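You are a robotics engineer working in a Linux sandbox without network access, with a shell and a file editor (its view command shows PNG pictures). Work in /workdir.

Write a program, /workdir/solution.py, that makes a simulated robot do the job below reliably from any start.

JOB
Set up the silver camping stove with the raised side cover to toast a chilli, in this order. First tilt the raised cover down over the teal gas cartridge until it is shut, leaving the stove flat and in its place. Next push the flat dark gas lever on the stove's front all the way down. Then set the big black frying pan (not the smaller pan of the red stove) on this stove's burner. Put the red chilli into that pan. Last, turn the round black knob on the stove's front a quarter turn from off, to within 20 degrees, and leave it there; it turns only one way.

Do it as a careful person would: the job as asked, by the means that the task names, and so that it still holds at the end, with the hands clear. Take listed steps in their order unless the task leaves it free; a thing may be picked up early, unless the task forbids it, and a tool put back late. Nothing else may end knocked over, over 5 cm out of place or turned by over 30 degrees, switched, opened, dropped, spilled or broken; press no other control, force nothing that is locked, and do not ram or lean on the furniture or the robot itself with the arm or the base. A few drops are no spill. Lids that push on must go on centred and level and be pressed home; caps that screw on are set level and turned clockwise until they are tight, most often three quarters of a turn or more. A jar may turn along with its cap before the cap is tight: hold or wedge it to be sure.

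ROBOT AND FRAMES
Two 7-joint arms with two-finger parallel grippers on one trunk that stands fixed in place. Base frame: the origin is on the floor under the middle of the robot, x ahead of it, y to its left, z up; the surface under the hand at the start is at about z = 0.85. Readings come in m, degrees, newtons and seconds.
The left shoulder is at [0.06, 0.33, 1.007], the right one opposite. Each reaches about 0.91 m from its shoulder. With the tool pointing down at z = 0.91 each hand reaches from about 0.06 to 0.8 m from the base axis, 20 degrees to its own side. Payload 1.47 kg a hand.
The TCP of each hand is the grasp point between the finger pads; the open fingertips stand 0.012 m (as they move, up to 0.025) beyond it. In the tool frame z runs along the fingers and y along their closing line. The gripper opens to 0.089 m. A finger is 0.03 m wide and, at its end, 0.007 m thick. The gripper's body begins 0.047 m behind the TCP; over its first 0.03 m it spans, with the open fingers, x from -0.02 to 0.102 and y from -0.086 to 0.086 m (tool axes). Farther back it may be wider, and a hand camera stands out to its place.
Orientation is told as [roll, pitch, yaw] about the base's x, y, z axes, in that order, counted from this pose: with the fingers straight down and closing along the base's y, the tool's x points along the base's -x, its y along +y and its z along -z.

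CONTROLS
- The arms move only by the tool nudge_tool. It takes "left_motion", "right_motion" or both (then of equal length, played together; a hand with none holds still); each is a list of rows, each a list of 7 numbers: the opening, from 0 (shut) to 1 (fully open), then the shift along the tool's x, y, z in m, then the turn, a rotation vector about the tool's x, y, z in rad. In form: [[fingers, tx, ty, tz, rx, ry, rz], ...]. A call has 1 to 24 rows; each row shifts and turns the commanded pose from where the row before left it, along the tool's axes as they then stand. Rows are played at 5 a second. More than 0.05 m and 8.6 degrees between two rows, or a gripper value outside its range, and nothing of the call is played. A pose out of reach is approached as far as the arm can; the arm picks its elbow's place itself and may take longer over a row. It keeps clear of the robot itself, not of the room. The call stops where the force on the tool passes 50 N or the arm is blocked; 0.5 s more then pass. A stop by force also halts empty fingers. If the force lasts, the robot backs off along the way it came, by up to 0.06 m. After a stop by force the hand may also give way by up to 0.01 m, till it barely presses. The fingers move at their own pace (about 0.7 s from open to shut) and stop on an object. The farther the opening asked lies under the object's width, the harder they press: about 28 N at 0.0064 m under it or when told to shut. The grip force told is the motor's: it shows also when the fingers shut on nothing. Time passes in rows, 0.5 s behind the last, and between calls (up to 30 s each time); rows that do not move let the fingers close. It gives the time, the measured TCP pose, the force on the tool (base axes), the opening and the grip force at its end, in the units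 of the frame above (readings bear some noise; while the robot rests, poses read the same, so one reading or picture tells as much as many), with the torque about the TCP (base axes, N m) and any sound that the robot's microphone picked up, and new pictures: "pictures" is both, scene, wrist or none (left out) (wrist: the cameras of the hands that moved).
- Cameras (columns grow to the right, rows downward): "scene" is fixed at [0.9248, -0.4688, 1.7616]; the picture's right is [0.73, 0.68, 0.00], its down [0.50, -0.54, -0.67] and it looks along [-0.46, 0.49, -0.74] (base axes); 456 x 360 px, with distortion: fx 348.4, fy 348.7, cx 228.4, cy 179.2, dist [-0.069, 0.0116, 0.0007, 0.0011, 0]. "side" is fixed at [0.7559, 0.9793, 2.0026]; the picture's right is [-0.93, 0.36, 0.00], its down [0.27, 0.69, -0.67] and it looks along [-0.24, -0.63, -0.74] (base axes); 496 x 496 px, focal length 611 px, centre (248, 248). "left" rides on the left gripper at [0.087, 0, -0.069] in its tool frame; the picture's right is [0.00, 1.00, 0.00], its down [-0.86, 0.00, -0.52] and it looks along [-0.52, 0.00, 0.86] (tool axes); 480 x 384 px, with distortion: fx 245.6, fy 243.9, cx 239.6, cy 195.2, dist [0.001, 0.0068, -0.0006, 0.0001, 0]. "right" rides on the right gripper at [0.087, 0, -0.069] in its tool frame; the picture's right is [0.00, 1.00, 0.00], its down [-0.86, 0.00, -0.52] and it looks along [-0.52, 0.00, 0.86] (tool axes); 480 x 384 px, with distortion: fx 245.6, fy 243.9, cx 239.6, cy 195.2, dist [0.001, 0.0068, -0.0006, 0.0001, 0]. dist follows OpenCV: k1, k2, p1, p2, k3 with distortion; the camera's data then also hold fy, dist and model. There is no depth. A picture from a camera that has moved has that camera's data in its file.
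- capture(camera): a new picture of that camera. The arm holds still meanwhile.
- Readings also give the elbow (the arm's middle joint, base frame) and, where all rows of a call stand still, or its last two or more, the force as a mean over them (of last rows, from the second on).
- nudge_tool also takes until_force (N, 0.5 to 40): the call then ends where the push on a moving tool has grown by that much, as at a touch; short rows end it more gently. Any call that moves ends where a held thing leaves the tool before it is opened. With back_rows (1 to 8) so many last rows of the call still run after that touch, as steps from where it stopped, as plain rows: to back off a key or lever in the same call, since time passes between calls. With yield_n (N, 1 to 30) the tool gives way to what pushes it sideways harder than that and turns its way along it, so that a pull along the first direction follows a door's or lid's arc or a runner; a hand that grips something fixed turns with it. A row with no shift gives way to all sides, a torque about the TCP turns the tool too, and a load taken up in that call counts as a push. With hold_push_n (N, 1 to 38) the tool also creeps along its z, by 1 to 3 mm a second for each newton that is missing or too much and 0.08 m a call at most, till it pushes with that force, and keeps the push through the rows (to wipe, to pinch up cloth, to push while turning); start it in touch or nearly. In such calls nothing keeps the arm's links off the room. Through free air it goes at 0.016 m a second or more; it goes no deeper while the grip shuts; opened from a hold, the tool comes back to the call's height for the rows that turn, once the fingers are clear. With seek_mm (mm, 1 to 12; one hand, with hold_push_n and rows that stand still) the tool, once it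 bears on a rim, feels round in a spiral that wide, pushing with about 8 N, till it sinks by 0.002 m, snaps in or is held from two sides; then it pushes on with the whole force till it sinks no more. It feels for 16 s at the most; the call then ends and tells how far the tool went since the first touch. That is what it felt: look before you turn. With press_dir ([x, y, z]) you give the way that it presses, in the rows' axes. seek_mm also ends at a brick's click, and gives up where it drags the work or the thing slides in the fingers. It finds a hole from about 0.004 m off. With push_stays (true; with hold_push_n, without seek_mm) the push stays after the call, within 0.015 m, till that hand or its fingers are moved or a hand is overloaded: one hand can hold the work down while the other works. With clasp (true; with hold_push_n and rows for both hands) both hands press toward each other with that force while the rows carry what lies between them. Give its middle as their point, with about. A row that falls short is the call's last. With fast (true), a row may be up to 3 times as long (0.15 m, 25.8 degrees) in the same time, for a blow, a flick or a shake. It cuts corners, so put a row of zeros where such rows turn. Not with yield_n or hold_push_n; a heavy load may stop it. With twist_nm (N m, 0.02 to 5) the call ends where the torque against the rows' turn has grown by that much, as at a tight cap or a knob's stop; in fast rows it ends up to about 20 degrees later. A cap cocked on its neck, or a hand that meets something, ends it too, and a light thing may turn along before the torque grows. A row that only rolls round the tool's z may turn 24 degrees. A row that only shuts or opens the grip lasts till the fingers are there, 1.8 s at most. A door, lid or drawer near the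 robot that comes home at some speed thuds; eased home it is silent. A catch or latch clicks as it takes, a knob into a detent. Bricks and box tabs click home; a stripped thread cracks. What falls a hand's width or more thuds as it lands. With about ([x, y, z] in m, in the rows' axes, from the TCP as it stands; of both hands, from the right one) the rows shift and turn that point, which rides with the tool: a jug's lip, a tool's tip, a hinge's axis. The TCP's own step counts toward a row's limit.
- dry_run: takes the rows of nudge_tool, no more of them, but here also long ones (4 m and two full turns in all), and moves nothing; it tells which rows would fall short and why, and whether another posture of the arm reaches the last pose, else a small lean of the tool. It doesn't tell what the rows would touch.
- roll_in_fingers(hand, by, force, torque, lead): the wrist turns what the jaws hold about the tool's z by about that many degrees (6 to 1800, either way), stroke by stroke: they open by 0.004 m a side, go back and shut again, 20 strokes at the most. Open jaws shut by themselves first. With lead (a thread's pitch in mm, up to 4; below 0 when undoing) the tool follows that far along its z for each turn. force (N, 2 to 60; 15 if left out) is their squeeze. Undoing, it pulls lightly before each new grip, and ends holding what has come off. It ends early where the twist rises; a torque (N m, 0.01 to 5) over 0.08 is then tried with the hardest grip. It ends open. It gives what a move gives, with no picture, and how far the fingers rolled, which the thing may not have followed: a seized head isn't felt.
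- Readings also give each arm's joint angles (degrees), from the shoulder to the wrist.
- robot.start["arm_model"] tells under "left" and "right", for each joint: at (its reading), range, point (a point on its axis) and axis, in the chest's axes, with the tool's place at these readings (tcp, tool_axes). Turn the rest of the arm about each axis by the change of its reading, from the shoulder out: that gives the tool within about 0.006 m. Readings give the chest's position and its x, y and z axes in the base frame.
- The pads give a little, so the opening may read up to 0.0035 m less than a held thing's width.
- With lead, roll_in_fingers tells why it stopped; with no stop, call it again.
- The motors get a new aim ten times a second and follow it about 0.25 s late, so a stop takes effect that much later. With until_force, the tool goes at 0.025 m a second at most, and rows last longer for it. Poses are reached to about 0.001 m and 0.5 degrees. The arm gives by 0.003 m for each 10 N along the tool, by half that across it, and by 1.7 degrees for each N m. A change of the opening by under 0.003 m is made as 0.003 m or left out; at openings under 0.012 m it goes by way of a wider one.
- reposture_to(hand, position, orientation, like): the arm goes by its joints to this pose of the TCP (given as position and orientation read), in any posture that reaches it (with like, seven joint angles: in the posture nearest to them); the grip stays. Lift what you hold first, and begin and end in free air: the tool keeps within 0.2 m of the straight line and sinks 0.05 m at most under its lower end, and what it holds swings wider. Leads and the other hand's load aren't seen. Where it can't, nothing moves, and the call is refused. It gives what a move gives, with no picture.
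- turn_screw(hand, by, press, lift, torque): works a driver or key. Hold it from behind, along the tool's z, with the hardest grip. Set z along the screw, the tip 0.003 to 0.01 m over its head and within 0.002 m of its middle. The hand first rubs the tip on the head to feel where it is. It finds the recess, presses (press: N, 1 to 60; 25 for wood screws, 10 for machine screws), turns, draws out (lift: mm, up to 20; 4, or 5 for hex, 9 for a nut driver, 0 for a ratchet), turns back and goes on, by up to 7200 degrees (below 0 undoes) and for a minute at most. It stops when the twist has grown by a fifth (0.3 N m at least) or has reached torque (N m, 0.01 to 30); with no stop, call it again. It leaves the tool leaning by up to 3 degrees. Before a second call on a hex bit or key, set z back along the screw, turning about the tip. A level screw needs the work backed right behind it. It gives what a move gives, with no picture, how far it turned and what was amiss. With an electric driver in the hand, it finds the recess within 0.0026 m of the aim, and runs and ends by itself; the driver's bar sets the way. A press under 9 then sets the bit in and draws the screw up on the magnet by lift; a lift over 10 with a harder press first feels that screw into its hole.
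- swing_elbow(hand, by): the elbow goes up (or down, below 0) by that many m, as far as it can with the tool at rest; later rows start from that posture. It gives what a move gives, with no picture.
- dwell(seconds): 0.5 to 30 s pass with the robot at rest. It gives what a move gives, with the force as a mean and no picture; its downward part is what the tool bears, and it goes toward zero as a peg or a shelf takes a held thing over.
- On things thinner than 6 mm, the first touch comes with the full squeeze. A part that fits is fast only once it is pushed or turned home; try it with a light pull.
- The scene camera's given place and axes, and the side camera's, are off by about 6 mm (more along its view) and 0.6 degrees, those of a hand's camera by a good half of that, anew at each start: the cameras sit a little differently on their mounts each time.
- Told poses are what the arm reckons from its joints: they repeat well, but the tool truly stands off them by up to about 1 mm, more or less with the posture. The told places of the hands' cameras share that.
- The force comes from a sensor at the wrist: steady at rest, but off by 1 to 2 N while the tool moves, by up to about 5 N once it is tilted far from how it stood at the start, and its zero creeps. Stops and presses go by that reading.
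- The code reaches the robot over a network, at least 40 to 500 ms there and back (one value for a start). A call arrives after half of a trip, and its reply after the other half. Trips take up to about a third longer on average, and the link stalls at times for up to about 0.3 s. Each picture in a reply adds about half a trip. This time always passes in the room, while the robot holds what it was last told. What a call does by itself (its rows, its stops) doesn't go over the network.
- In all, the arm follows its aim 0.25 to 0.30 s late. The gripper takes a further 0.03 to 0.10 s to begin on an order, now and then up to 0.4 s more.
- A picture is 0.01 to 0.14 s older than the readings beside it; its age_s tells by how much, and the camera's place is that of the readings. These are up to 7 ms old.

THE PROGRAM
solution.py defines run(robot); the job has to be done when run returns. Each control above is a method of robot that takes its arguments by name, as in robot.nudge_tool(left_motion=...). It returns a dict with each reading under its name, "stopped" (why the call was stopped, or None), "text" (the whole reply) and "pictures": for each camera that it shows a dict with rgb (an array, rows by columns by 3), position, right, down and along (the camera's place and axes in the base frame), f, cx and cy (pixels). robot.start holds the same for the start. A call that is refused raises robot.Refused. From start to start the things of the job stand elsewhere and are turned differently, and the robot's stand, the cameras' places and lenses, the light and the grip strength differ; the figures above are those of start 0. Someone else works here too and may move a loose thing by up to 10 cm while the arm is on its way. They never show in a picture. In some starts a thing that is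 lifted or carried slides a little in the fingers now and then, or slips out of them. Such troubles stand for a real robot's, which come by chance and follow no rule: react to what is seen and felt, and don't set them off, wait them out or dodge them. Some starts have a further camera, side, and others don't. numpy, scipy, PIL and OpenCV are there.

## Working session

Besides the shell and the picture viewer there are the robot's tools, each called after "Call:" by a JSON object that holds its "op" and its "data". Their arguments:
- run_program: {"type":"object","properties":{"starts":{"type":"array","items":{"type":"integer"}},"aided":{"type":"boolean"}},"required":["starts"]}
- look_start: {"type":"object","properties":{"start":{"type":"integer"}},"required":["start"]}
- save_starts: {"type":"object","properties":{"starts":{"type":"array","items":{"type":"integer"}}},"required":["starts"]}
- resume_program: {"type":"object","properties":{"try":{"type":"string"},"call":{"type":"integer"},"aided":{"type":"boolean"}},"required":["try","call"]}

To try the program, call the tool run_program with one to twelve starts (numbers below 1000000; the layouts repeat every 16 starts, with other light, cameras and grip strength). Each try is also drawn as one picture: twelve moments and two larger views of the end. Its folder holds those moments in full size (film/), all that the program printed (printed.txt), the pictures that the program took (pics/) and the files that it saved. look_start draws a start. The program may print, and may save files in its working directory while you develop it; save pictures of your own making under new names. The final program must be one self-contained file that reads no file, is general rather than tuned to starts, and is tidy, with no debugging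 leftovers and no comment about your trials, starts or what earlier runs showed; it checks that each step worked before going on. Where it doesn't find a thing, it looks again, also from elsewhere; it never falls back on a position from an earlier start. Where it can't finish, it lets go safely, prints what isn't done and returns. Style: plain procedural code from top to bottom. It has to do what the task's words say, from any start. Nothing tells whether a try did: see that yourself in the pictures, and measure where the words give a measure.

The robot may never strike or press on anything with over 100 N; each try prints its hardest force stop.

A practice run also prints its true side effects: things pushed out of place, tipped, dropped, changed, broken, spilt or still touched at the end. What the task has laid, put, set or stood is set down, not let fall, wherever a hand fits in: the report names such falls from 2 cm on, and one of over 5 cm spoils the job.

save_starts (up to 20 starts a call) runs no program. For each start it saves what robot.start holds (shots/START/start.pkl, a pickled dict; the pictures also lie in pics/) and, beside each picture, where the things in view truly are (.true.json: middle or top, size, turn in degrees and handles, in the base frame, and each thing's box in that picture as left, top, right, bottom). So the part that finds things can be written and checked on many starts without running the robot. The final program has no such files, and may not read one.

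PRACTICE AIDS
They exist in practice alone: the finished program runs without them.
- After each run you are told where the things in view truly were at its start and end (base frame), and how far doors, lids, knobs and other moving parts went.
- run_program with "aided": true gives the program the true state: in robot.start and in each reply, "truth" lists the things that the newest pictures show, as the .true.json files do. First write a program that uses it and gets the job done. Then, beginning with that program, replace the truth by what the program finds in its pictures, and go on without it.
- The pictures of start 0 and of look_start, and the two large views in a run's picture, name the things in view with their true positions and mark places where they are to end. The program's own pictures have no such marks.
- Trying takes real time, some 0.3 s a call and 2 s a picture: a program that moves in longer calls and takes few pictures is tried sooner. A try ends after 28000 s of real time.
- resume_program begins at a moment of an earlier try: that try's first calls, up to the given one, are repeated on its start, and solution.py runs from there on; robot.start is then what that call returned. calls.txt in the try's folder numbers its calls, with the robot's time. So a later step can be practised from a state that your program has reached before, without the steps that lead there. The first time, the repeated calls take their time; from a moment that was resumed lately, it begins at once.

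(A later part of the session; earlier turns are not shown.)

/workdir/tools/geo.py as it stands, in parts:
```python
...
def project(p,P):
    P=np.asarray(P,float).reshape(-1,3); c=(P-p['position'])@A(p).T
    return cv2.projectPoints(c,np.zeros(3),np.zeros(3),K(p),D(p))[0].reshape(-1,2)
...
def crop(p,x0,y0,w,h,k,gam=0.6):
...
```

```bash
cd /workdir && cat tools/geo.py tools/shots.py tools/mont.py tools/mount.py; cat dev/e2.py dev/e5.py dev/e7.py dev/e8.py
```

```text
import numpy as np, cv2, pickle
np.set_printoptions(precision=4, suppress=True)
def K(p): return np.array([[p['f'],0,p['cx']],[0,p.get('fy',p['f']),p['cy']],[0,0,1]])
def D(p): return np.array(p.get('dist',np.zeros(5)),float)
def A(p): return np.array([p['right'],p['down'],p['along']],float)
def project(p,P):
    P=np.asarray(P,float).reshape(-1,3); c=(P-p['position'])@A(p).T
    return cv2.projectPoints(c,np.zeros(3),np.zeros(3),K(p),D(p))[0].reshape(-1,2)
def ray(p,uv):
    n=cv2.undistortPoints(np.array(uv,float).reshape(-1,1,2),K(p),D(p)).reshape(-1,2)
    d=np.c_[n,np.ones(len(n))]@A(p); return d/np.linalg.norm(d,axis=1,keepdims=True)
def tri(obs):
    M=np.zeros((3,3));b=np.zeros(3)
    for p,uv in obs:
        d=ray(p,uv)[0];N=np.eye(3)-np.outer(d,d);M+=N;b+=N@p['position']
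    P=np.linalg.solve(M,b); return P,[float(np.linalg.norm(project(p,P)[0]-uv).round(1)) for p,uv in obs]
def ortho(p,o,u,v,nu,nv,res):
    a,b=np.meshgrid(np.arange(nu),np.arange(nv))
    P=np.array(o)+res*(a[...,None]*np.array(u)+b[...,None]*np.array(v))
    uv=project(p,P).reshape(nv,nu,2).astype(np.float32)
    return cv2.remap(p['rgb'],uv[...,0],uv[...,1],cv2.INTER_CUBIC)
def crop(p,x0,y0,w,h,k,gam=0.6):
    im=cv2.resize(p['rgb'][y0:y0+h,x0:x0+w,::-1],None,fx=k,fy=k,interpolation=cv2.INTER_CUBIC)
    im=(255*(im/255.)**gam).astype(np.uint8)
    for x in range((x0+9)//10*10,x0+w,10):
        X=int((x-x0+.5)*k); cv2.line(im,(X,0),(X,8),(0,255,255)); 
        if x%20==0: cv2.putText(im,str(x),(X-12,20),0,.4,(0,255,255))
    for y in range((y0+9)//10*10,y0+h,10):
        Y=int((y-y0+.5)*k); cv2.line(im,(0,Y),(8,Y),(0,255,255)); cv2.putText(im,str(y),(10,Y+4),0,.4,(0,255,255))
    return im
import pickle, sys, numpy as np, cv2
sh=pickle.load(open(sys.argv[1]+'/shots.pkl','rb'))
ids=list(map(int,sys.argv[4:])) or range(len(sh)); cols=int(sys.argv[2]); k=float(sys.argv[3])
ims=[]
for i in ids:
    im=cv2.resize(cv2.resize(sh[i]['pic']['rgb'][:,:,::-1],(480,384)),None,fx=k,fy=k,interpolation=cv2.INTER_CUBIC); cv2.putText(im,f"{i} {sh[i]['tag']}",(5,22),0,0.7,(0,255,255),2); ims.append(im)
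while len(ims)%cols: ims.append(ims[0]*0)
cv2.imwrite('/workdir/view/a.png',np.vstack([np.hstack(ims[j:j+cols]) for j in range(0,len(ims),cols)]))
import pickle, numpy as np, cv2, sys
cam=sys.argv[1]; out=sys.argv[2]; ids=list(map(int,sys.argv[3:]))
ims=[]
for i in ids:
    s=pickle.load(open(f'shots/{i}/start.pkl','rb'))
    im=s['pictures'][cam]['rgb'][:,:,::-1].copy() if cam in s['pictures'] else np.zeros((10,10,3),np.uint8)
    c=np.zeros((500,500,3),np.uint8) if cam in('side',) else np.zeros((390,490,3),np.uint8)
    h,w=min(im.shape[0],c.shape[0]),min(im.shape[1],c.shape[1]); c[:h,:w]=im[:h,:w]
    cv2.putText(c,str(i),(5,25),0,0.8,(0,255,255),2); ims.append(c)
while len(ims)%4: ims.append(ims[0]*0)
cv2.imwrite(out,np.vstack([np.hstack(ims[k:k+4]) for k in range(0,len(ims),4)]))
import pickle, numpy as np, sys
from scipy.spatial.transform import Rotation as Ro
np.set_printoptions(precision=3,suppress=True)
R0=np.diag([-1.,1,-1])
for i in map(int, sys.argv[1:]):
    s=pickle.load(open(f'shots/{i}/start.pkl','rb'))
    o=[]
    for h in('left','right'):
        R=Ro.from_euler('xyz',s[h+'_orientation'],degrees=True).as_matrix()@R0
        p=s['pictures'][h]
        o+=[R.T@(p['position']-s[h+'_position']),R.T@p['along'],p['f']]
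    print(i,*o,s['right_joint angles'], {c:round(float(p['rgb'].mean())) for c,p in s['pictures'].items()})
def run(robot):
    note(robot.start)
    T = truth(robot.start)
    st = T['silver stove']; yaw = st['yaw'] - 180
    Q = rot(Z, yaw); c = np.array([*st['centre'][:2], 0])
    W = lambda x, y, z: c + Q @ np.array([x, y, z])
    H = Q @ DOWN
    move(robot, 'left', [(np.array([0.40, 0.25, 1.2]), DOWN)], 1)
    move(robot, 'right', [(W(-0.2, -0.06, 1.1), H), (W(-0.2, -0.06, 0.9), H)], 0)
    r = move(robot, 'right', [(W(-0.2, -0.06, 0.86), H)], 0, step=0.002, until_force=3); say('counter', 'right'); print(r['text'][-300:])
    move(robot, 'right', [(W(-0.2, -0.06, 1.1), H), (W(0, -0.22, 1.1), H)], 0)
    TIP = 0.025
    def cov(a, u, v):
        a = np.radians(a)
        return W(0, -0.166 + u * np.cos(a) - v * np.sin(a) - 0.007, 0.91 + u * np.sin(a) + v * np.cos(a) + TIP)
    move(robot, 'right', [(cov(85, 0.068, 0.029), H)], 0); say('pre', 'right')
    snap(robot, 'right', 'pre')
    for a in (72, 65, 55, 45, 35, 25, 15, 8, 4):
        r = move(robot, 'right', [(cov(a, 0.068, 0.029), H)], 0, step=0.004, until_force=15); say(a, 'right')
        snap(robot, 'right', str(a))
        print('   cover', truth(SHOTS[-1])['silver stove cartridge cover']['now'], [l for l in r['text'].split('\n') if 'sound' in l or 'hear' in l])
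    p, _ = pose('right')
    r = move(robot, 'right', [(p - 0.015 * Z, H)], 0, step=0.002, until_force=12); say('home', 'right'); print(r['text'][-400:])
    move(robot, 'right', [(p + 0.08 * Z, H), (W(-0.158, -0.053, 1.05), H)], 0)
    snap(robot, 'right', 'shut'); print('   cover', truth(SHOTS[-1])['silver stove cartridge cover']['now'])
    move(robot, 'right', [(W(-0.158, -0.053, 0.901 + TIP + 0.01), H)], 0)
    snap(robot, 'right', 'over lever')
    for d in (0, 0.004, 0.008, 0.012, 0.016, 0.02, 0.024, 0.028):
        r = move(robot, 'right', [(W(-0.158, -0.053, 0.901 + TIP - d), H)], 0, step=0.002, until_force=30); say(d, 'right')
        print([l for l in r['text'].split('\n') if 'sound' in l or 'hear' in l])
        if r['stopped'] or r['right_force'][2] > 30: break
    move(robot, 'right', [(W(-0.158, -0.053, 0.97), H)], 0)
    snap(robot, 'right', 'lever down'); print(truth(SHOTS[-1])['silver stove gas lever'])
    move(robot, 'right', [(W(-0.16, -0.25, 1.15), H)], 1)
    pan = np.array([*T['frying pan']['centre'][:2], 0]) + 0.0855 * X
    g = pan + np.array([-0.16, 0, 0.9])
    move(robot, 'left', [(g + 0.1 * Z, DOWN), (g, DOWN)], 0.6); say('at handle', 'left')
    snap(robot, 'left', 'at handle')
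    note(robot.nudge_tool(left_motion=[[0, 0, 0, 0, 0, 0, 0]] * 3)); say('shut', 'left')
    for d in (0.01, 0.03, 0.06):
        move(robot, 'left', [(g + d * Z, DOWN)], 0, step=0.005); say(d, 'left')
        snap(robot, 'left', 'lift'); print(truth(SHOTS[-1])['frying pan'])
    snap(robot, 'side'); snap(robot, 'scene')
    move(robot, 'left', [(g, DOWN)], 0, step=0.005); say('down', 'left')
    note(robot.nudge_tool(left_motion=[[0.6, 0, 0, 0, 0, 0, 0]] * 3))
    move(robot, 'left', [(g + 0.15 * Z, DOWN)], 0.6)
def run(robot):
    note(robot.start)
    T = truth(robot.capture(camera='scene'))
    st = T['silver stove']; yaw = st['yaw'] - 180
    Q = rot(Z, yaw); c = np.array([*st['centre'][:2], 0])
    W = lambda x, y, z: c + Q @ np.array([x, y, z])
    def show(tag, hand, name):
        t = truth(robot.capture(camera=hand)).get(name)
        say(tag, hand); print('     ', t and {k: t[k] for k in t if k in ('centre', 'yaw', 'tilt', 'foot_top_z', 'now')})
        return t
    t = T['frying pan']
    pan = np.array([*t['centre'][:2], 0]) - 0.0855 * rot(Z, t['yaw'])[:, 0]
    az = 150
    H = rot(Z, az - 90) @ rot(X, -30) @ DOWN
    e = rot(Z, az)[:, 0]
    g = pan + 0.1035 * e + 0.866 * Z - 0.0245 * H[:, 2]
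    d = robot.dry_run(left_motion=rows_through(*pose('left'), [(g - 0.1 * H[:, 2], H), (g, H), (g + X, H)], 0.3, 1, 90)); print(d)
    d = robot.dry_run(left_motion=rows_through(*pose('left'), [(g - 0.1 * H[:, 2], H), (g, H)], 0.3, 1, 90)); print(d)
    move(robot, 'left', [(g - 0.1 * H[:, 2], H)], 0.3)
    move(robot, 'left', [(g, H)], 0.3, step=0.01)
    note(robot.nudge_tool(left_motion=[[0, 0, 0, 0, 0, 0, 0]] * 3))
    move(robot, 'left', [(g + 0.11 * Z, H)], 0, step=0.01); show('lift', 'left', 'frying pan')
    g2 = g - pan + W(0, 0.035, 0.081)
    move(robot, 'left', [(g2 + 0.029 * Z, H)], 0, step=0.025); show('over', 'left', 'frying pan')
    snap(robot, 'left', 'over')
    move(robot, 'left', [(g2 - 0.01 * Z, H)], 0, step=0.003, until_force=4); show('down', 'left', 'frying pan')
    note(robot.nudge_tool(left_motion=[[0.25, 0, 0, 0, 0, 0, 0]] * 3))
    move(robot, 'left', [(pose('left')[0] - 0.08 * H[:, 2], H)], 0.25, step=0.015); show('off', 'left', 'frying pan')
    t = T['chilli']; ch = np.array(t['centre'])
    yw = (t['yaw'] + 0) % 180
    lean = rot(rot(Z, np.degrees(np.arctan2(ch[1] - 0.33, ch[0] - 0.06)))[:, 1], -10)
    H = lean @ rot(Z, yw) @ DOWN
    g = ch * [1, 1, 0] + 0.854 * Z - 0.024 * H[:, 2]
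    move(robot, 'left', [(np.array([0.6, 0.3, 1.12]), rot(Z, yw) @ DOWN), (g - 0.1 * H[:, 2], H)], 0.45); say('above', 'left')
    snap(robot, 'left', 'above')
    move(robot, 'left', [(g, H)], 0.45, step=0.012); say('at', 'left')
    snap(robot, 'left', 'at')
    note(robot.nudge_tool(left_motion=[[0, 0, 0, 0, 0, 0, 0]] * 3)); show('shut', 'left', 'chilli')
    move(robot, 'left', [(g - 0.1 * H[:, 2], H)], 0, step=0.02); show('lift', 'left', 'chilli')
    snap(robot, 'left', 'lift')
    H = rot(Z, 20) @ DOWN
    move(robot, 'left', [(np.array([0.66, 0.3, 1.05]), H), (W(0, 0.035, 1.05), H), (W(0, 0.035, 0.98), H)], 0)
    move(robot, 'left', [(W(0, 0.035, 0.955), H)], 0, step=0.003, until_force=2); show('down', 'left', 'chilli')
    note(robot.nudge_tool(left_motion=[[0.45, 0, 0, 0, 0, 0, 0]] * 3))
    move(robot, 'left', [(W(0, 0.035, 1.1), H)], 0.45, step=0.02); show('off', 'left', 'chilli')
    snap(robot, 'left', 'off')
    move(robot, 'left', [(np.array([0.45, 0.25, 1.2]), H)], 1)
    H = Q @ DOWN
    k = W(-0.159, -0.12, 0.885)
    move(robot, 'right', [(k + 0.2 * Z, H), (k + 0.07 * Z, H)], 0.35)
    snap(robot, 'right', 'knob')
    print('KNOB')
    move(robot, 'right', [(k + 0.011 * Z, H)], 0.35, step=0.01)
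    note(robot.nudge_tool(right_motion=[[0, 0, 0, 0, 0, 0, 0]] * 3)); show('shut', 'right', 'silver stove knob')
    for a in (5, 10, 15, 20, 25, 30):
        M = rot(Q[:, 0], -a)
        r = move(robot, 'right', [(k + M @ (0.011 * Z), M @ H)], 0, turn=2.5); show(a, 'right', 'silver stove knob'); print([l for l in r['text'].split('\n') if 'hear' in l])
    snap(robot, 'right', 'knob30'); snap(robot, 'side', 'knob30')
    note(robot.nudge_tool(right_motion=[[0.3, 0, 0, 0, 0, 0, 0]] * 3))
    move(robot, 'right', [(k + M @ (0.07 * Z), M @ H), (k + 0.07 * Z, H)], 0.3, step=0.015); show('off', 'right', 'silver stove knob')
    snap(robot, 'right', 'knob30')
def run(robot):
    note(robot.start)
    def show(tag, hand, name):
        t = truth(robot.capture(camera=hand)).get(name)
        r = S['r']
        print(tag, 'z', r['left_position'][2], 'Fz', r['left_force'][2], 'gap', r['left_finger_gap'], r['left_grip_force'], t['centre'], t['yaw'], t['tilt'], [l for l in r['text'].split('\n') if 'hear' in l])
        return t
    for off in (0.022, 0.012, 0.03):
        print('=== off', off)
        t = truth(robot.capture(camera='scene'))['chilli']; ch = np.array(t['centre'])
        ch = ch + off * rot(Z, t['yaw'])[:, 0]
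        yw = (t['yaw'] + 0) % 180
        H = rot(Z, yw) @ DOWN
        g = ch * [1, 1, 0] + 0.852 * Z - 0.0245 * H[:, 2]
        move(robot, 'left', [(g - 0.15 * H[:, 2], H), (g - 0.04 * H[:, 2], H)], 0.45); snap(robot, 'left')
        move(robot, 'left', [(g, H)], 0.45, step=0.012); snap(robot, 'left')
        for mm in np.arange(19, 8, -1.0):
            o = mm / 88.8
            note(robot.nudge_tool(left_motion=[[o + 0.05, 0, 0, 0, 0, 0, 0]] + [[o, 0, 0, 0, 0, 0, 0]] * 2)); show(mm, 'left', 'chilli')
            if S['r']['left_grip_force'] > 7: break
        move(robot, 'left', [(g + 0.015 * Z, H)], o, step=0.003); show('lift', 'left', 'chilli')
        snap(robot, 'left')
        move(robot, 'left', [(g, H)], o, step=0.003)
        note(robot.nudge_tool(left_motion=[[0.45, 0, 0, 0, 0, 0, 0]] * 2))
        move(robot, 'left', [(g + 0.05 * Z, H)], 0.45, step=0.02); show('off', 'left', 'chilli'); snap(robot, 'left')
def run(robot):
    note(robot.start)
    T = truth(robot.capture(camera='scene'))
    st = T['silver stove']; yaw = st['yaw'] - 180
    Q = rot(Z, yaw); c = np.array([*st['centre'][:2], 0])
    W = lambda x, y, z: c + Q @ np.array([x, y, z])
    def show(tag):
        t = truth(robot.capture(camera='right'))['silver stove knob']
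        r = S['r']
        print(tag, Q.T @ (pose('right')[0] - W(0, -0.12, 0.885 + 0.0245)), 'F', r['right_force'], t['now'], [l for l in r['text'].split('\n') if 'hear' in l], bool(r['stopped']))
    H = Q @ DOWN
    K = lambda y, z: W(-0.161, -0.12 + y, 0.885 + 0.0245 + z)
    move(robot, 'right', [(K(-0.02, 0.04), H)], 0); show('pre')
    move(robot, 'right', [(K(-0.02, 0.009), H)], 0, step=0.005); show('down')
    for y in np.arange(-0.012, 0.0041, 0.002):
        move(robot, 'right', [(K(y, 0.009), H)], 0, step=0.002); show('y')
    move(robot, 'right', [(K(0.003, 0.04), H)], 0, step=0.005); show('up'); snap(robot, 'right')
    move(robot, 'right', [(K(0.003, 0.012), H)], 0, step=0.005); show('dn')
    for z in np.arange(0.008, -0.001, -0.002):
        move(robot, 'right', [(K(0.003, z), H)], 0, step=0.002); show('z')
    move(robot, 'right', [(K(0.003, 0.04), H)], 0, step=0.005); show('up'); snap(robot, 'right')
    move(robot, 'right', [(K(0.0, 0.04) - 0.02 * Q[:, 0], H)], 1); snap(robot, 'right')
    move(robot, 'right', [(K(0.0, 0.025) - 0.03 * Q[:, 0], Q @ rot(Y, -15) @ DOWN)], 1); snap(robot, 'right'); note(robot.dwell(seconds=5)); show('end')
```

View /workdir/start0/pics/000_scene.png

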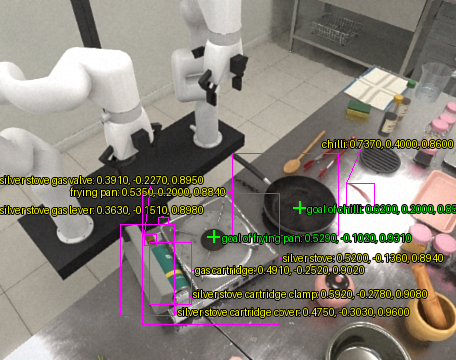

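```bash
cd /workdir && python3 tools/mont.py right view/a.png 0 1 2 3 4 5 6 7 8 9 10 11 && cat shots/0/pics/*right*.true.json | head -c 3000; ls shots/0 shots/0/pics
```

```text
{"time_s": 0.0, "things": [{"name": "silver stove cartridge cover", "centre": [0.475, -0.303, 0.96], "handles": [[0.39, -0.287, 0.997]], "moves": "turns", "axis": [0.97, -0.25, 0.0], "pivot": [0.479, -0.297, 0.91], "now": 70.1, "shut_open": [0.0, 110.0], "box": [129, 138, 179, 303]}, {"name": "silver stove gas lever", "centre": [0.363, -0.151, 0.898], "handles": [[0.361, -0.15, 0.898]], "moves": "slides", "axis": [0.0, 0.0, -1.0], "now": 0.0, "shut_open": [0.0, 0.022], "box": [248, 122, 271, 142]}, {"name": "frying pan", "centre": [0.535, 0.2, 0.884], "size": [0.411, 0.24, 0.069], "yaw": 180.0, "tilt": 0, "foot_top_z": [0.85, 0.919], "box": [372, 172, 487, 303]}, {"name": "silver stove ring", "top": [0.529, -0.102, 0.931], "size": [0.17, 0.17], "yaw": 166.0}, {"name": "chilli", "centre": [0.737, 0.4, 0.86], "size": [0.123, 0.018, 0.02], "yaw": -13.0, "tilt": 0, "foot_top_z": [0.85, 0.87], "box": [475, 294, 487, 306]}, {"name": "silver stove knob", "centre": [0.349, -0.216, 0.885], "handles": [[0.343, -0.215, 0.885]], "moves": "turns", "axis": [-0.97, 0.25, 0.0], "pivot": [0.359, -0.219, 0.885], "now": 0.0, "shut_open": [0.0, 140.0], "box": [199, 107, 222, 130]}, {"name": "silver stove", "centre": [0.52, -0.136, 0.894], "size": [0.27, 0.33, 0.089], "yaw": 166.0, "tilt": 0, "foot_top_z": [0.85, 0.939], "box": [166, 116, 401, 294]}, {"name": "silver stove gas valve", "centre": [0.391, -0.227, 0.895], "moves": "slides", "axis": [0.97, -0.25, 0.0], "now": 0.0, "shut_open": [0.0, 0.011], "box": [191, 146, 217, 165]}, {"name": "gas cartridge", "centre": [0.491, -0.252, 0.902], "size": [0.066, 0.066, 0.183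], "yaw": -24.0, "tilt": 90, "foot_top_z": [0.869, 0.935], "box": [168, 160, 221, 265]}, {"name": "silver stove cartridge clamp", "centre": [0.592, -0.278, 0.908], "moves": "slides", "axis": [-0.97, 0.25, 0.0], "now": 0.0, "shut_open": [0.0, 0.012], "box": [171, 262, 192, 275]}]}shots/0:
pics
start.pkl

shots/0/pics:
000_left.json
000_left.png
000_left.true.json
000_right.json
000_right.png
000_right.true.json
000_scene.json
000_scene.png
000_scene.true.json
000_side.json
000_side.png
000_side.true.json
```

View /workdir/view/a.png

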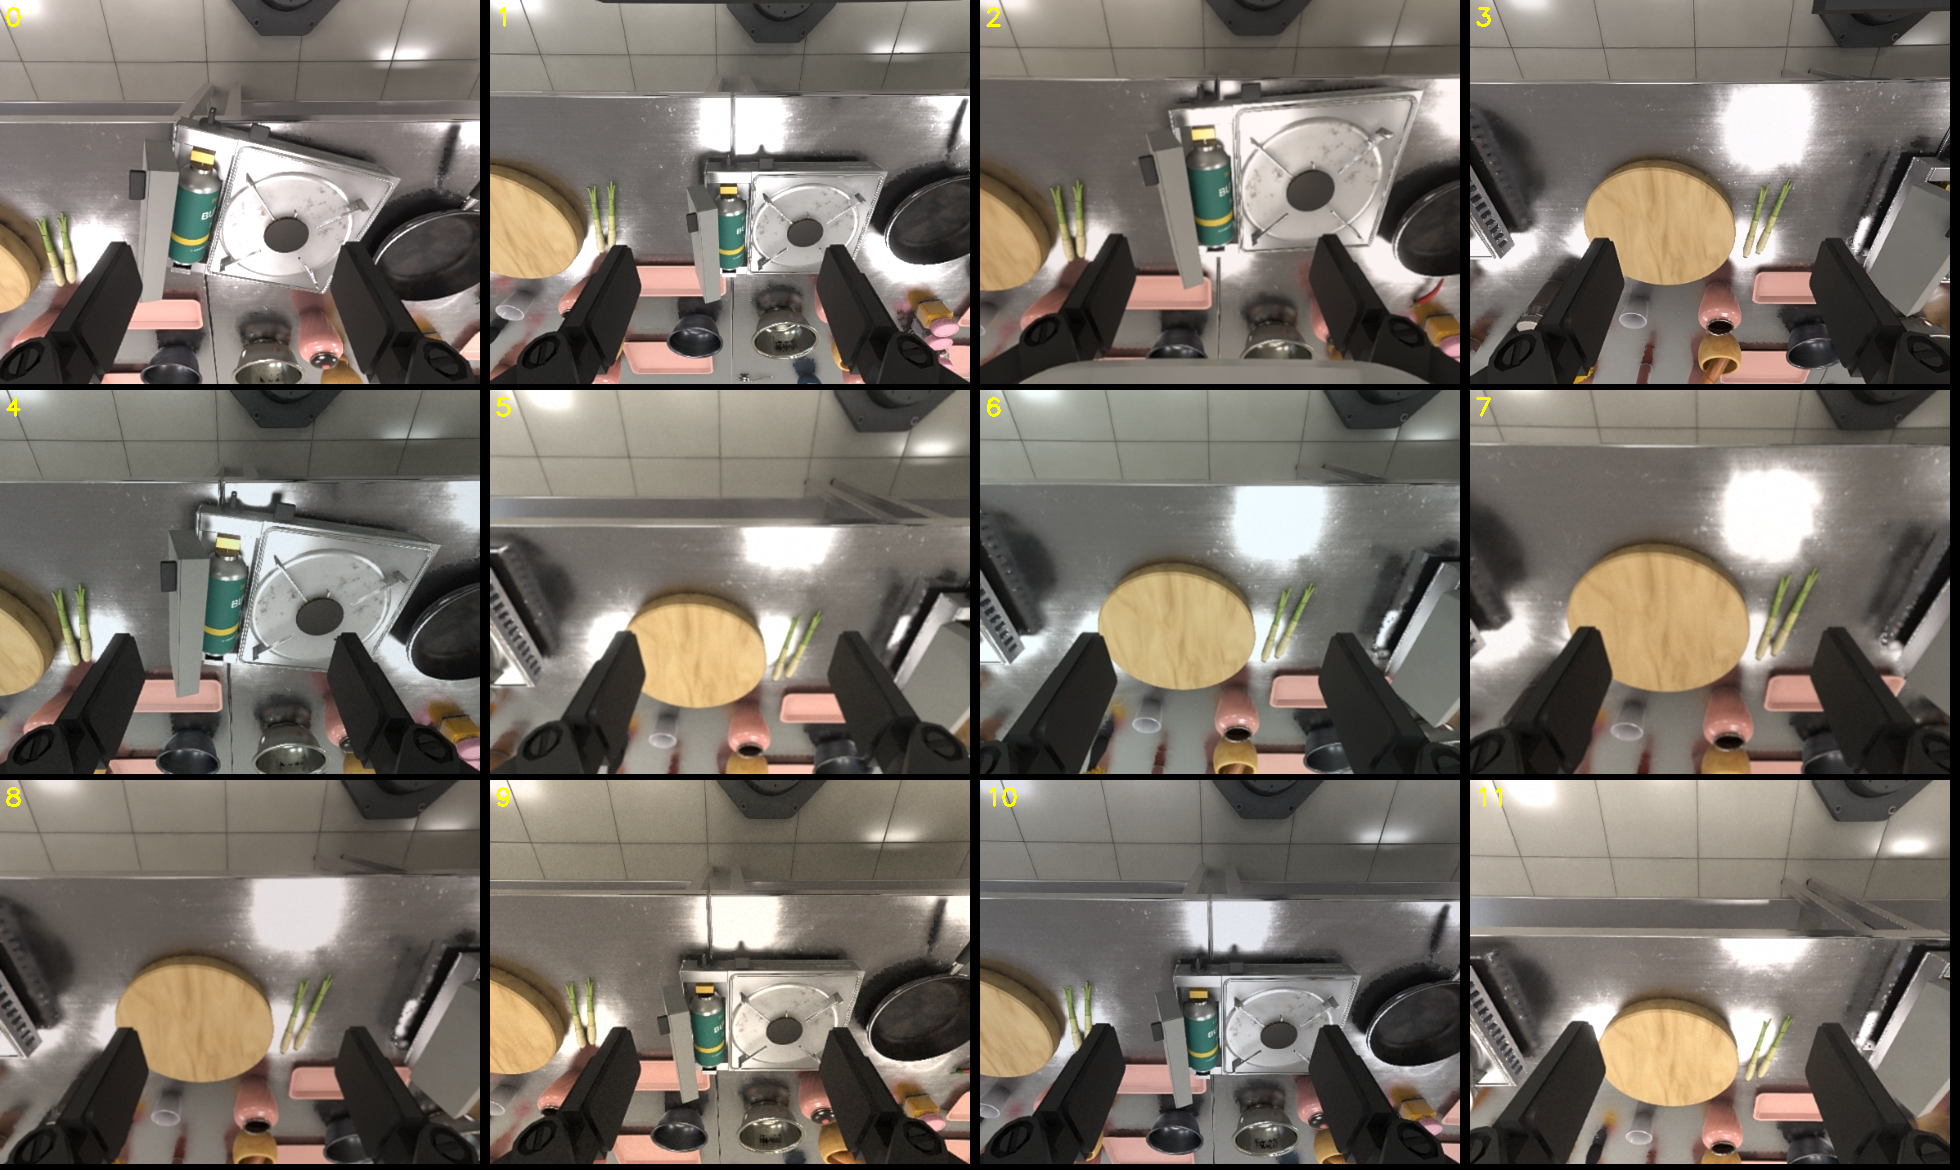

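```bash
cd /workdir && cat > /tmp/f1.py <<'E'
import sys; sys.path.insert(0,'tools')
from geo import *
from scipy.spatial.transform import Rotation as Ro
ims=[]
for i,h in ((3,'right'),(6,'right'),(9,'right')):
    s=pickle.load(open(f'shots/{i}/start.pkl','rb')); p=s['pictures'][h]
    R=Ro.from_euler('xyz',s[h+'_orientation'],degrees=True).as_matrix()@np.diag([-1.,1,-1])
    print({k:v for k,v in p.items() if k!='rgb'}, s[h+'_finger_gap'])
    row=[]
    for x0,sg in ((40,-1),(310,1)):
        im=crop(p,x0,224,130,120,6,0.5)
        for x in (-.015,.015):
          for y in (.0444,.0514):
            for z in (.012,-0.02):
                u=project(p,s[h+'_position']+R@[x,sg*y,z])[0]
                cv2.circle(im,(int((u[0]-x0+.5)*6),int((u[1]-224+.5)*6)),3,(0,0,255),-1)
        row.append(im)
    ims.append(np.hstack(row))
cv2.imwrite('view/a.png',np.vstack(ims[:2]))
E
python3 /tmp/f1.py
```

```text
{'position': array([ 0.2113, -0.6519,  1.2634]), 'right': array([-0.0025,  1.    ,  0.0021]), 'down': array([0.8567, 0.0011, 0.5159]), 'along': array([ 0.5159,  0.0031, -0.8567]), 'f': 245.6, 'cx': 239.6, 'cy': 195.2, 'fy': 243.9, 'dist': array([ 0.001 ,  0.0068, -0.0006,  0.0001,  0.    ]), 'model': 'radial', 'age_s': 0.032} 0.0888
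{'position': array([ 0.245 , -0.6247,  1.2434]), 'right': array([0.0002, 1.    , 0.0005]), 'down': array([ 0.8551, -0.0004,  0.5185]), 'along': array([ 0.5185,  0.0003, -0.8551]), 'f': 245.6, 'cx': 239.6, 'cy': 195.2, 'fy': 243.9, 'dist': array([ 0.001 ,  0.0068, -0.0006,  0.0001,  0.    ]), 'model': 'radial', 'age_s': 0.03} 0.0887
{'position': array([ 0.2677, -0.1672,  1.2831]), 'right': array([0.0005, 1.    , 0.0002]), 'down': array([ 0.8565, -0.0005,  0.5162]), 'along': array([ 0.5162, -0.    , -0.8565]), 'f': 245.6, 'cx': 239.6, 'cy': 195.2, 'fy': 243.9, 'dist': array([ 0.001 ,  0.0068, -0.0006,  0.0001,  0.    ]), 'model': 'radial', 'age_s': 0.034} 0.0888
```

View /workdir/view/a.png

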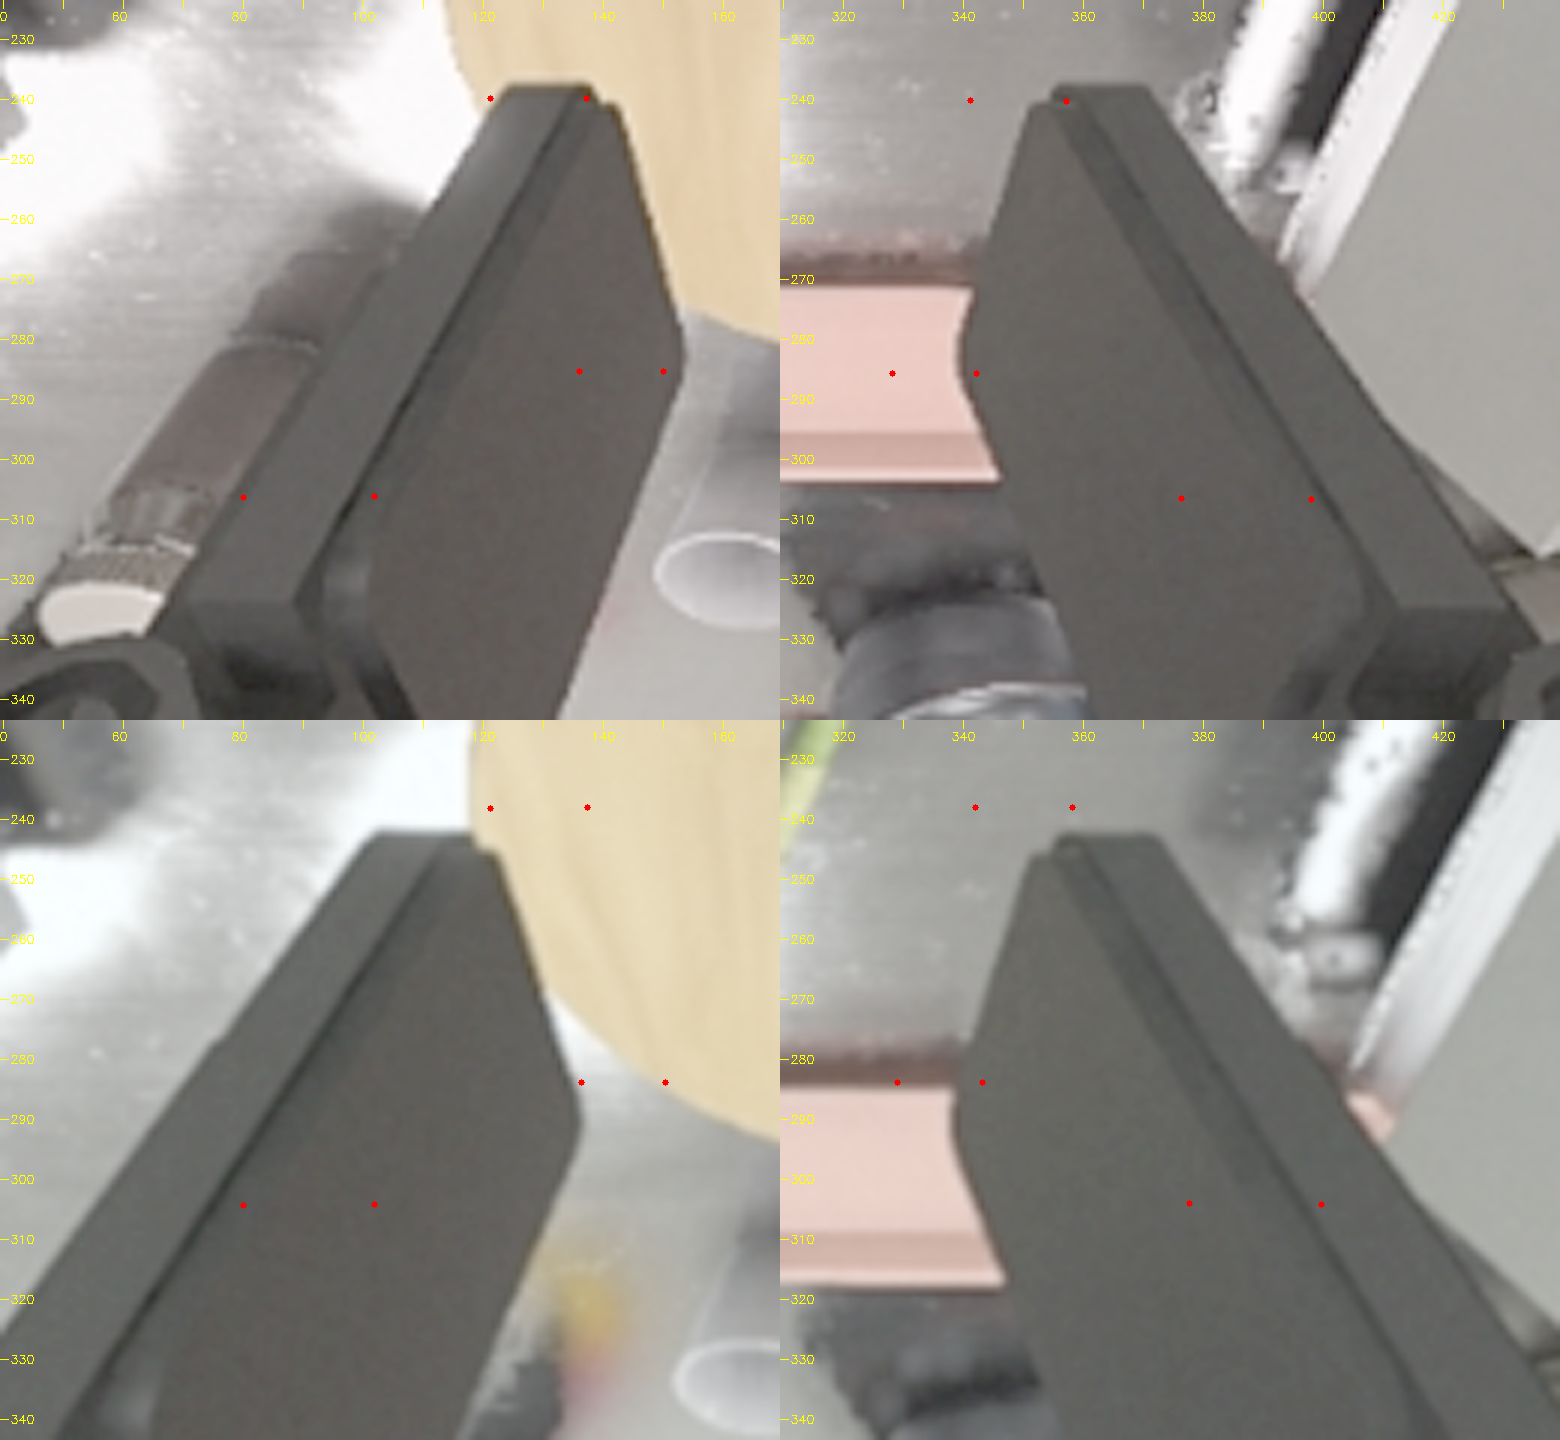

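```bash
mkdir -p /workdir/dev && cd /workdir && cat > dev/vis.py <<'E'
import itertools
import numpy as np, cv2
from scipy.spatial.transform import Rotation
X, Y, Z = np.eye(3)
DOWN = np.diag([-1.0, 1.0, -1.0])

def rot(axis, degrees):
    return Rotation.from_rotvec(np.radians(degrees) * np.asarray(axis, float)).as_matrix()

def project(view, points):
    local = (points - view['position']) @ np.array([view['right'], view['down'], view['along']]).T
    depth = np.maximum(local[..., 2], 1e-3)
    x, y = np.clip(local[..., 0] / depth, -3, 3), np.clip(local[..., 1] / depth, -3, 3)
    k1, k2, p1, p2, k3 = view.get('dist', np.zeros(5))
    r2 = x * x + y * y
    radial = 1 + r2 * (k1 + r2 * (k2 + r2 * k3))
    u = x * radial + 2 * p1 * x * y + p2 * (r2 + 2 * x * x)
    v = y * radial + 2 * p2 * x * y + p1 * (r2 + 2 * y * y)
    return np.stack([view['f'] * u + view['cx'], view.get('fy', view['f']) * v + view['cy']], -1)

def sample(image, pixels):
    return cv2.remap(image, pixels.astype(np.float32), None, cv2.INTER_LINEAR, borderValue=(np.nan,) * 4)

def edge(start, end, bright, count):
    points = np.linspace(start, end, count)
    return np.hstack([points, np.tile(np.asarray(bright, float), (count, 1))])

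def contrast(view, points, brighter, reach):
    """Relative step in brightness across each edge point, from -1 to 1; 0 where it is out of view."""
    gray = cv2.GaussianBlur(view['rgb'].astype(np.float32).mean(2), (0, 0), reach / 2)
    pixels = project(view, points)
    across = project(view, points + 1e-3 * brighter) - pixels
    across *= reach / (np.linalg.norm(across, axis=-1, keepdims=True) + 1e-9)
    light, dark = sample(gray, pixels + across), sample(gray, pixels - across)
    return np.nan_to_num((light - dark) / (light + dark + 20))
E
cat > /tmp/f2.py <<'E'
import sys; sys.path.insert(0,'dev')
from vis import *
import pickle
from scipy.optimize import minimize
np.set_printoptions(precision=4,suppress=True)
V=[]
for i in range(36):
  s=pickle.load(open(f'shots/{i}/start.pkl','rb'))
  for h in('left','right'):
    p=dict(s['pictures'][h]); R=Rotation.from_euler('xyz',s[h+'_orientation'],degrees=True).as_matrix()@DOWN
    p['position']=R.T@(p['position']-s[h+'_position'])
    for k in('right','down','along'): p[k]=R.T@p[k]
    p['id']=(i,h); V.append(p)
def model(q):
    zt,yo,zp,xf,yo2=q; yi=0.0444; E=[]
    for s in(-1,1):
        E+=[edge([.016,s*(yo-.0048),zt],[.016,s*(yo-.001),zt],Z,10),edge([.016,s*yo,zt-.002],[.016,s*yo2,zt-.018],s*Y,10),
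            edge([.012,s*yi,zp],[-.008,s*yi,zp],-s*Y,10),edge([xf,s*yi,zp-.005],[xf,s*yi,zp-.02],-s*Y,10)]
    return np.vstack(E)
def fit(v,M,c=np.zeros(3),steps=((.002,4,8),(.001,2.5,2),(.0004,1.5,2),(.00015,1.2,2))):
    for st,reach,n in steps:
        G=c+st*np.array(list(itertools.product(range(-n,n+1),repeat=3)))
        sc=contrast(v,M[None,:,:3]-G[:,None],M[None,:,3:],reach).mean(1)
        c=G[sc.argmax()]
    return c,sc.max()
q=np.array([.011,.053,.011,-.016,.053])
for it in range(5):
    M=model(q)
    res=[fit(v,M) for v in V] if it==0 else [fit(v,M,c,((.001,2.5,2),(.0004,1.5,2),(.00015,1.2,2))) for v,c in zip(V,C)]
    C=np.array([r[0] for r in res]); print(q,C.mean(0),C.std(0),np.mean([r[1] for r in res]),np.min([r[1] for r in res]))
    for k in range(5):
        ds=np.arange(-8,9)*(0.0002 if it<2 else 0.0001)
        Ms=np.array([model(q+d*np.eye(5)[k]) for d in ds])
        sc=sum(contrast(v,Ms[...,:3]-c,Ms[...,3:],1.5).mean(1) for v,c in zip(V,C))
        q=q+ds[sc.argmax()]*np.eye(5)[k]
print(q)
for v,r in zip(V,res): print(v['id'],r[0]*1000,round(r[1],2), v['position'])
pickle.dump((q,C),open('/tmp/fc.pkl','wb'))
ims=[]
M=model(q)
for j in np.argsort([r[1] for r in res])[[0,1,2,3,30,60]]:
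    v=V[j]; im=cv2.resize((255*(v['rgb'][220:340,60:420,::-1]/255)**.6).astype(np.uint8),None,fx=3,fy=3,interpolation=cv2.INTER_CUBIC)
    for u in project(v,M[:,:3]-C[j]): cv2.circle(im,(int((u[0]-60+.5)*3),int((u[1]-220+.5)*3)),1,(0,0,255),-1)
    ims.append(im)
cv2.imwrite('view/a.png',np.vstack([np.hstack(ims[k:k+2]) for k in (0,2,4)]))
E
time python3 /tmp/f2.py
```

```text
[ 0.011  0.053  0.011 -0.016  0.053] [ 0.0024  0.0011 -0.0015] [0.0045 0.0031 0.0055] 0.20891836 0.12954533
[ 0.0112  0.0524  0.0104 -0.0144  0.053 ] [ 0.0022  0.001  -0.0014] [0.0044 0.0031 0.0053] 0.2574817 0.13176984
[ 0.0112  0.052   0.0104 -0.0128  0.0528] [ 0.0019  0.001  -0.0013] [0.0042 0.0031 0.0051] 0.3065735 0.12601408
[ 0.0111  0.052   0.0105 -0.0125  0.0526] [ 0.0018  0.0009 -0.0012] [0.0041 0.003  0.005 ] 0.3103579 0.12803546
[ 0.0111  0.052   0.0105 -0.0125  0.0526] [ 0.0017  0.0009 -0.001 ] [0.004  0.003  0.0048] 0.31128523 0.1273237
[ 0.0111  0.052   0.0105 -0.0125  0.0525]
(0, 'left') [2.75 3.4  2.25] 0.35 [ 0.0852  0.0005 -0.0687]
(0, 'right') [-1.1   2.15  2.55] 0.36 [ 0.0871 -0.0004 -0.0694]
(1, 'left') [-4.55 -1.85  1.05] 0.34 [ 0.0882  0.0011 -0.0687]
(1, 'right') [ 7.    1.1  -2.85] 0.39 [ 0.0859 -0.0002 -0.0694]
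(2, 'left') [ 15.65   8.85 -10.95] 0.14 [ 0.0845  0.0002 -0.0686]
(2, 'right') [ 2.45 -0.85 -6.9 ] 0.35 [ 0.0874 -0.0004 -0.0695]
(3, 'left') [-2.75  1.55  7.85] 0.34 [ 0.0852 -0.001  -0.0687]
(3, 'right') [-1.75 -3.45  0.65] 0.33 [ 0.0872 -0.0001 -0.0693]
(4, 'left') [ 0.2  -0.1  -0.55] 0.29 [ 0.0889  0.0001 -0.0689]
(4, 'right') [ 3.05  1.45 -0.05] 0.41 [ 0.0862  0.0002 -0.0696]
(5, 'left') [ 12.9   12.85 -16.05] 0.13 [ 0.0881  0.0007 -0.0693]
(5, 'right') [ 1.85 -3.4   0.1 ] 0.28 [ 0.0864  0.0001 -0.0697]
(6, 'left') [ 1.1   3.75 -4.65] 0.16 [ 0.088   0.0012 -0.0689]
(6, 'right') [-5.4   1.25  8.7 ] 0.33 [ 0.0863 -0.0001 -0.0694]
(7, 'left') [ 2.85 -3.85 -1.25] 0.38 [ 0.088   0.0013 -0.0692]
(7, 'right') [-6.25 -0.75  5.75] 0.32 [ 0.0864  0.0002 -0.0692]
(8, 'left') [ 2.85 -2.4  -1.65] 0.21 [ 0.0881 -0.0004 -0.069 ]
(8, 'right') [ 2.6 -0.9  3.1] 0.28 [ 0.0861  0.0001 -0.0696]
(9, 'left') [-1.45 -3.45 -6.95] 0.32 [ 0.0885  0.0013 -0.0692]
(9, 'right') [ 6.15  0.   -1.05] 0.4 [ 0.0861  0.0002 -0.0694]
(10, 'left') [-2.15  4.4  -1.7 ] 0.25 [ 0.0872 -0.0017 -0.0688]
(10, 'right') [1.75 1.   0.95] 0.39 [ 0.087   0.0003 -0.0693]
(11, 'left') [ 3.65  1.   -0.  ] 0.31 [ 0.0848 -0.0004 -0.0687]
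(11, 'right') [-5.55  2.4   7.85] 0.33 [ 0.0869 -0.0003 -0.0696]
(12, 'left') [-3.3  -0.55  3.4 ] 0.35 [ 0.0852  0.0013 -0.0688]
(12, 'right') [ 0.45  1.   -1.6 ] 0.44 [ 0.0866 -0.0007 -0.0693]
(13, 'left') [1.45 2.   1.8 ] 0.29 [ 0.0863 -0.0012 -0.0689]
(13, 'right') [ 2.6   0.15 -2.8 ] 0.38 [ 0.0873  0.0003 -0.0694]
(14, 'left') [-0.3  -2.1  -1.75] 0.28 [ 0.0883 -0.0009 -0.0685]
(14, 'right') [2.55 2.45 1.55] 0.33 [ 0.0866  0.0008 -0.0693]
(15, 'left') [ 4.95 -1.3  -5.25] 0.34 [ 0.0869  0.002  -0.0687]
(15, 'right') [ 4.7   1.5  -0.55] 0.37 [ 0.086  -0.0002 -0.0693]
(16, 'left') [ 5.5   0.55 -7.  ] 0.16 [ 0.0881  0.0012 -0.0688]
(16, 'right') [ 4.    0.1  -2.15] 0.33 [ 0.0861 -0.0002 -0.0692]
(17, 'left') [-0.3   0.85 -3.8 ] 0.32 [ 0.0874  0.0013 -0.069 ]
(17, 'right') [ 0.9  -2.55  2.  ] 0.36 [ 0.086  -0.0003 -0.0695]
(18, 'left') [  9.55   5.65 -15.75] 0.16 [ 0.0862  0.0015 -0.0687]
(18, 'right') [ 0.3  3.2 -1.9] 0.34 [ 0.0867 -0.0003 -0.0695]
(19, 'left') [ 3.15  3.55 -6.05] 0.2 [ 0.0879 -0.002  -0.0687]
(19, 'right') [ 1.85 -2.6  -0.15] 0.32 [ 0.0869  0.0012 -0.0696]
(20, 'left') [3.05 4.6  3.8 ] 0.35 [ 0.0854 -0.001  -0.0689]
(20, 'right') [ 2.15  2.2  -0.4 ] 0.32 [ 0.0872  0.0002 -0.0695]
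(21, 'left') [ 5.    2.   -2.25] 0.16 [ 0.0851  0.0009 -0.0691]
(21, 'right') [-1.8  -0.4   6.25] 0.27 [ 0.087  -0.0005 -0.0689]
(22, 'left') [ 8.2   0.6  -7.15] 0.13 [ 0.0856 -0.0018 -0.069 ]
(22, 'right') [ 1.9  1.1 -3.6] 0.33 [ 0.0873  0.0001 -0.0698]
(23, 'left') [-0.15 -1.85  1.8 ] 0.34 [ 0.0876  0.002  -0.0689]
(23, 'right') [ 2.35 -0.4   3.5 ] 0.32 [ 0.0862  0.     -0.0696]
(24, 'left') [-0.55  5.15  5.6 ] 0.39 [ 0.0858 -0.0012 -0.0688]
(24, 'right') [ 2.05 -1.25 -3.2 ] 0.38 [ 0.0872 -0.0003 -0.0695]
(25, 'left') [ 11.1    0.95 -11.65] 0.15 [ 0.0846 -0.0006 -0.0687]
(25, 'right') [3.25 4.25 0.5 ] 0.3 [ 0.0872 -0.0003 -0.0695]
(26, 'left') [ 4.75 -0.85  1.1 ] 0.3 [ 0.0851  0.0006 -0.0689]
(26, 'right') [0.35 2.25 0.25] 0.4 [ 0.0871 -0.0007 -0.0692]
(27, 'left') [ 0.25  3.3  -0.55] 0.34 [ 0.0882  0.0014 -0.0686]
(27, 'right') [0.95 3.3  0.15] 0.34 [ 0.086   0.0001 -0.0695]
(28, 'left') [ 1.65 -0.25 -0.15] 0.22 [ 0.0855  0.0005 -0.0691]
(28, 'right') [ 1.45  2.   -0.1 ] 0.4 [ 0.0868 -0.0005 -0.0697]
(29, 'left') [ 0.35 -1.3  -2.5 ] 0.35 [ 0.0873 -0.0014 -0.069 ]
(29, 'right') [-1.15 -3.85  1.  ] 0.32 [ 0.087   0.0004 -0.0695]
(30, 'left') [ 0.5 -1.4 -0.6] 0.34 [ 0.0854  0.0006 -0.0688]
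(30, 'right') [-2.4  2.4  5.6] 0.35 [ 0.087  -0.0004 -0.0693]
(31, 'left') [5.15 4.55 3.55] 0.36 [ 0.085   0.0003 -0.069 ]
(31, 'right') [ 4.45  1.85 -8.35] 0.44 [ 0.0866 -0.0005 -0.0689]
(32, 'left') [-1.45 -7.8  -3.95] 0.18 [ 0.0883  0.0004 -0.0687]
(32, 'right') [-1.25  1.55  0.85] 0.35 [ 0.0864  0.0005 -0.0695]
(33, 'left') [-1.2   1.45 -3.1 ] 0.31 [ 0.088  -0.0017 -0.0686]
(33, 'right') [ 2.45  0.1  -1.6 ] 0.3 [ 0.0866  0.0006 -0.0697]
(34, 'left') [ 0.7  -0.15 -7.85] 0.25 [ 0.0864  0.0015 -0.0684]
(34, 'right') [-5.8   2.25  4.5 ] 0.37 [ 0.0868 -0.0006 -0.0695]
(35, 'left') [-1.75  0.5  -2.5 ] 0.33 [ 0.0882  0.0011 -0.069 ]
(35, 'right') [ 4.1  -1.45  2.  ] 0.36 [ 0.0863  0.0002 -0.0695]
real	0m24.966s
user	0m23.886s
sys	0m1.423s
```

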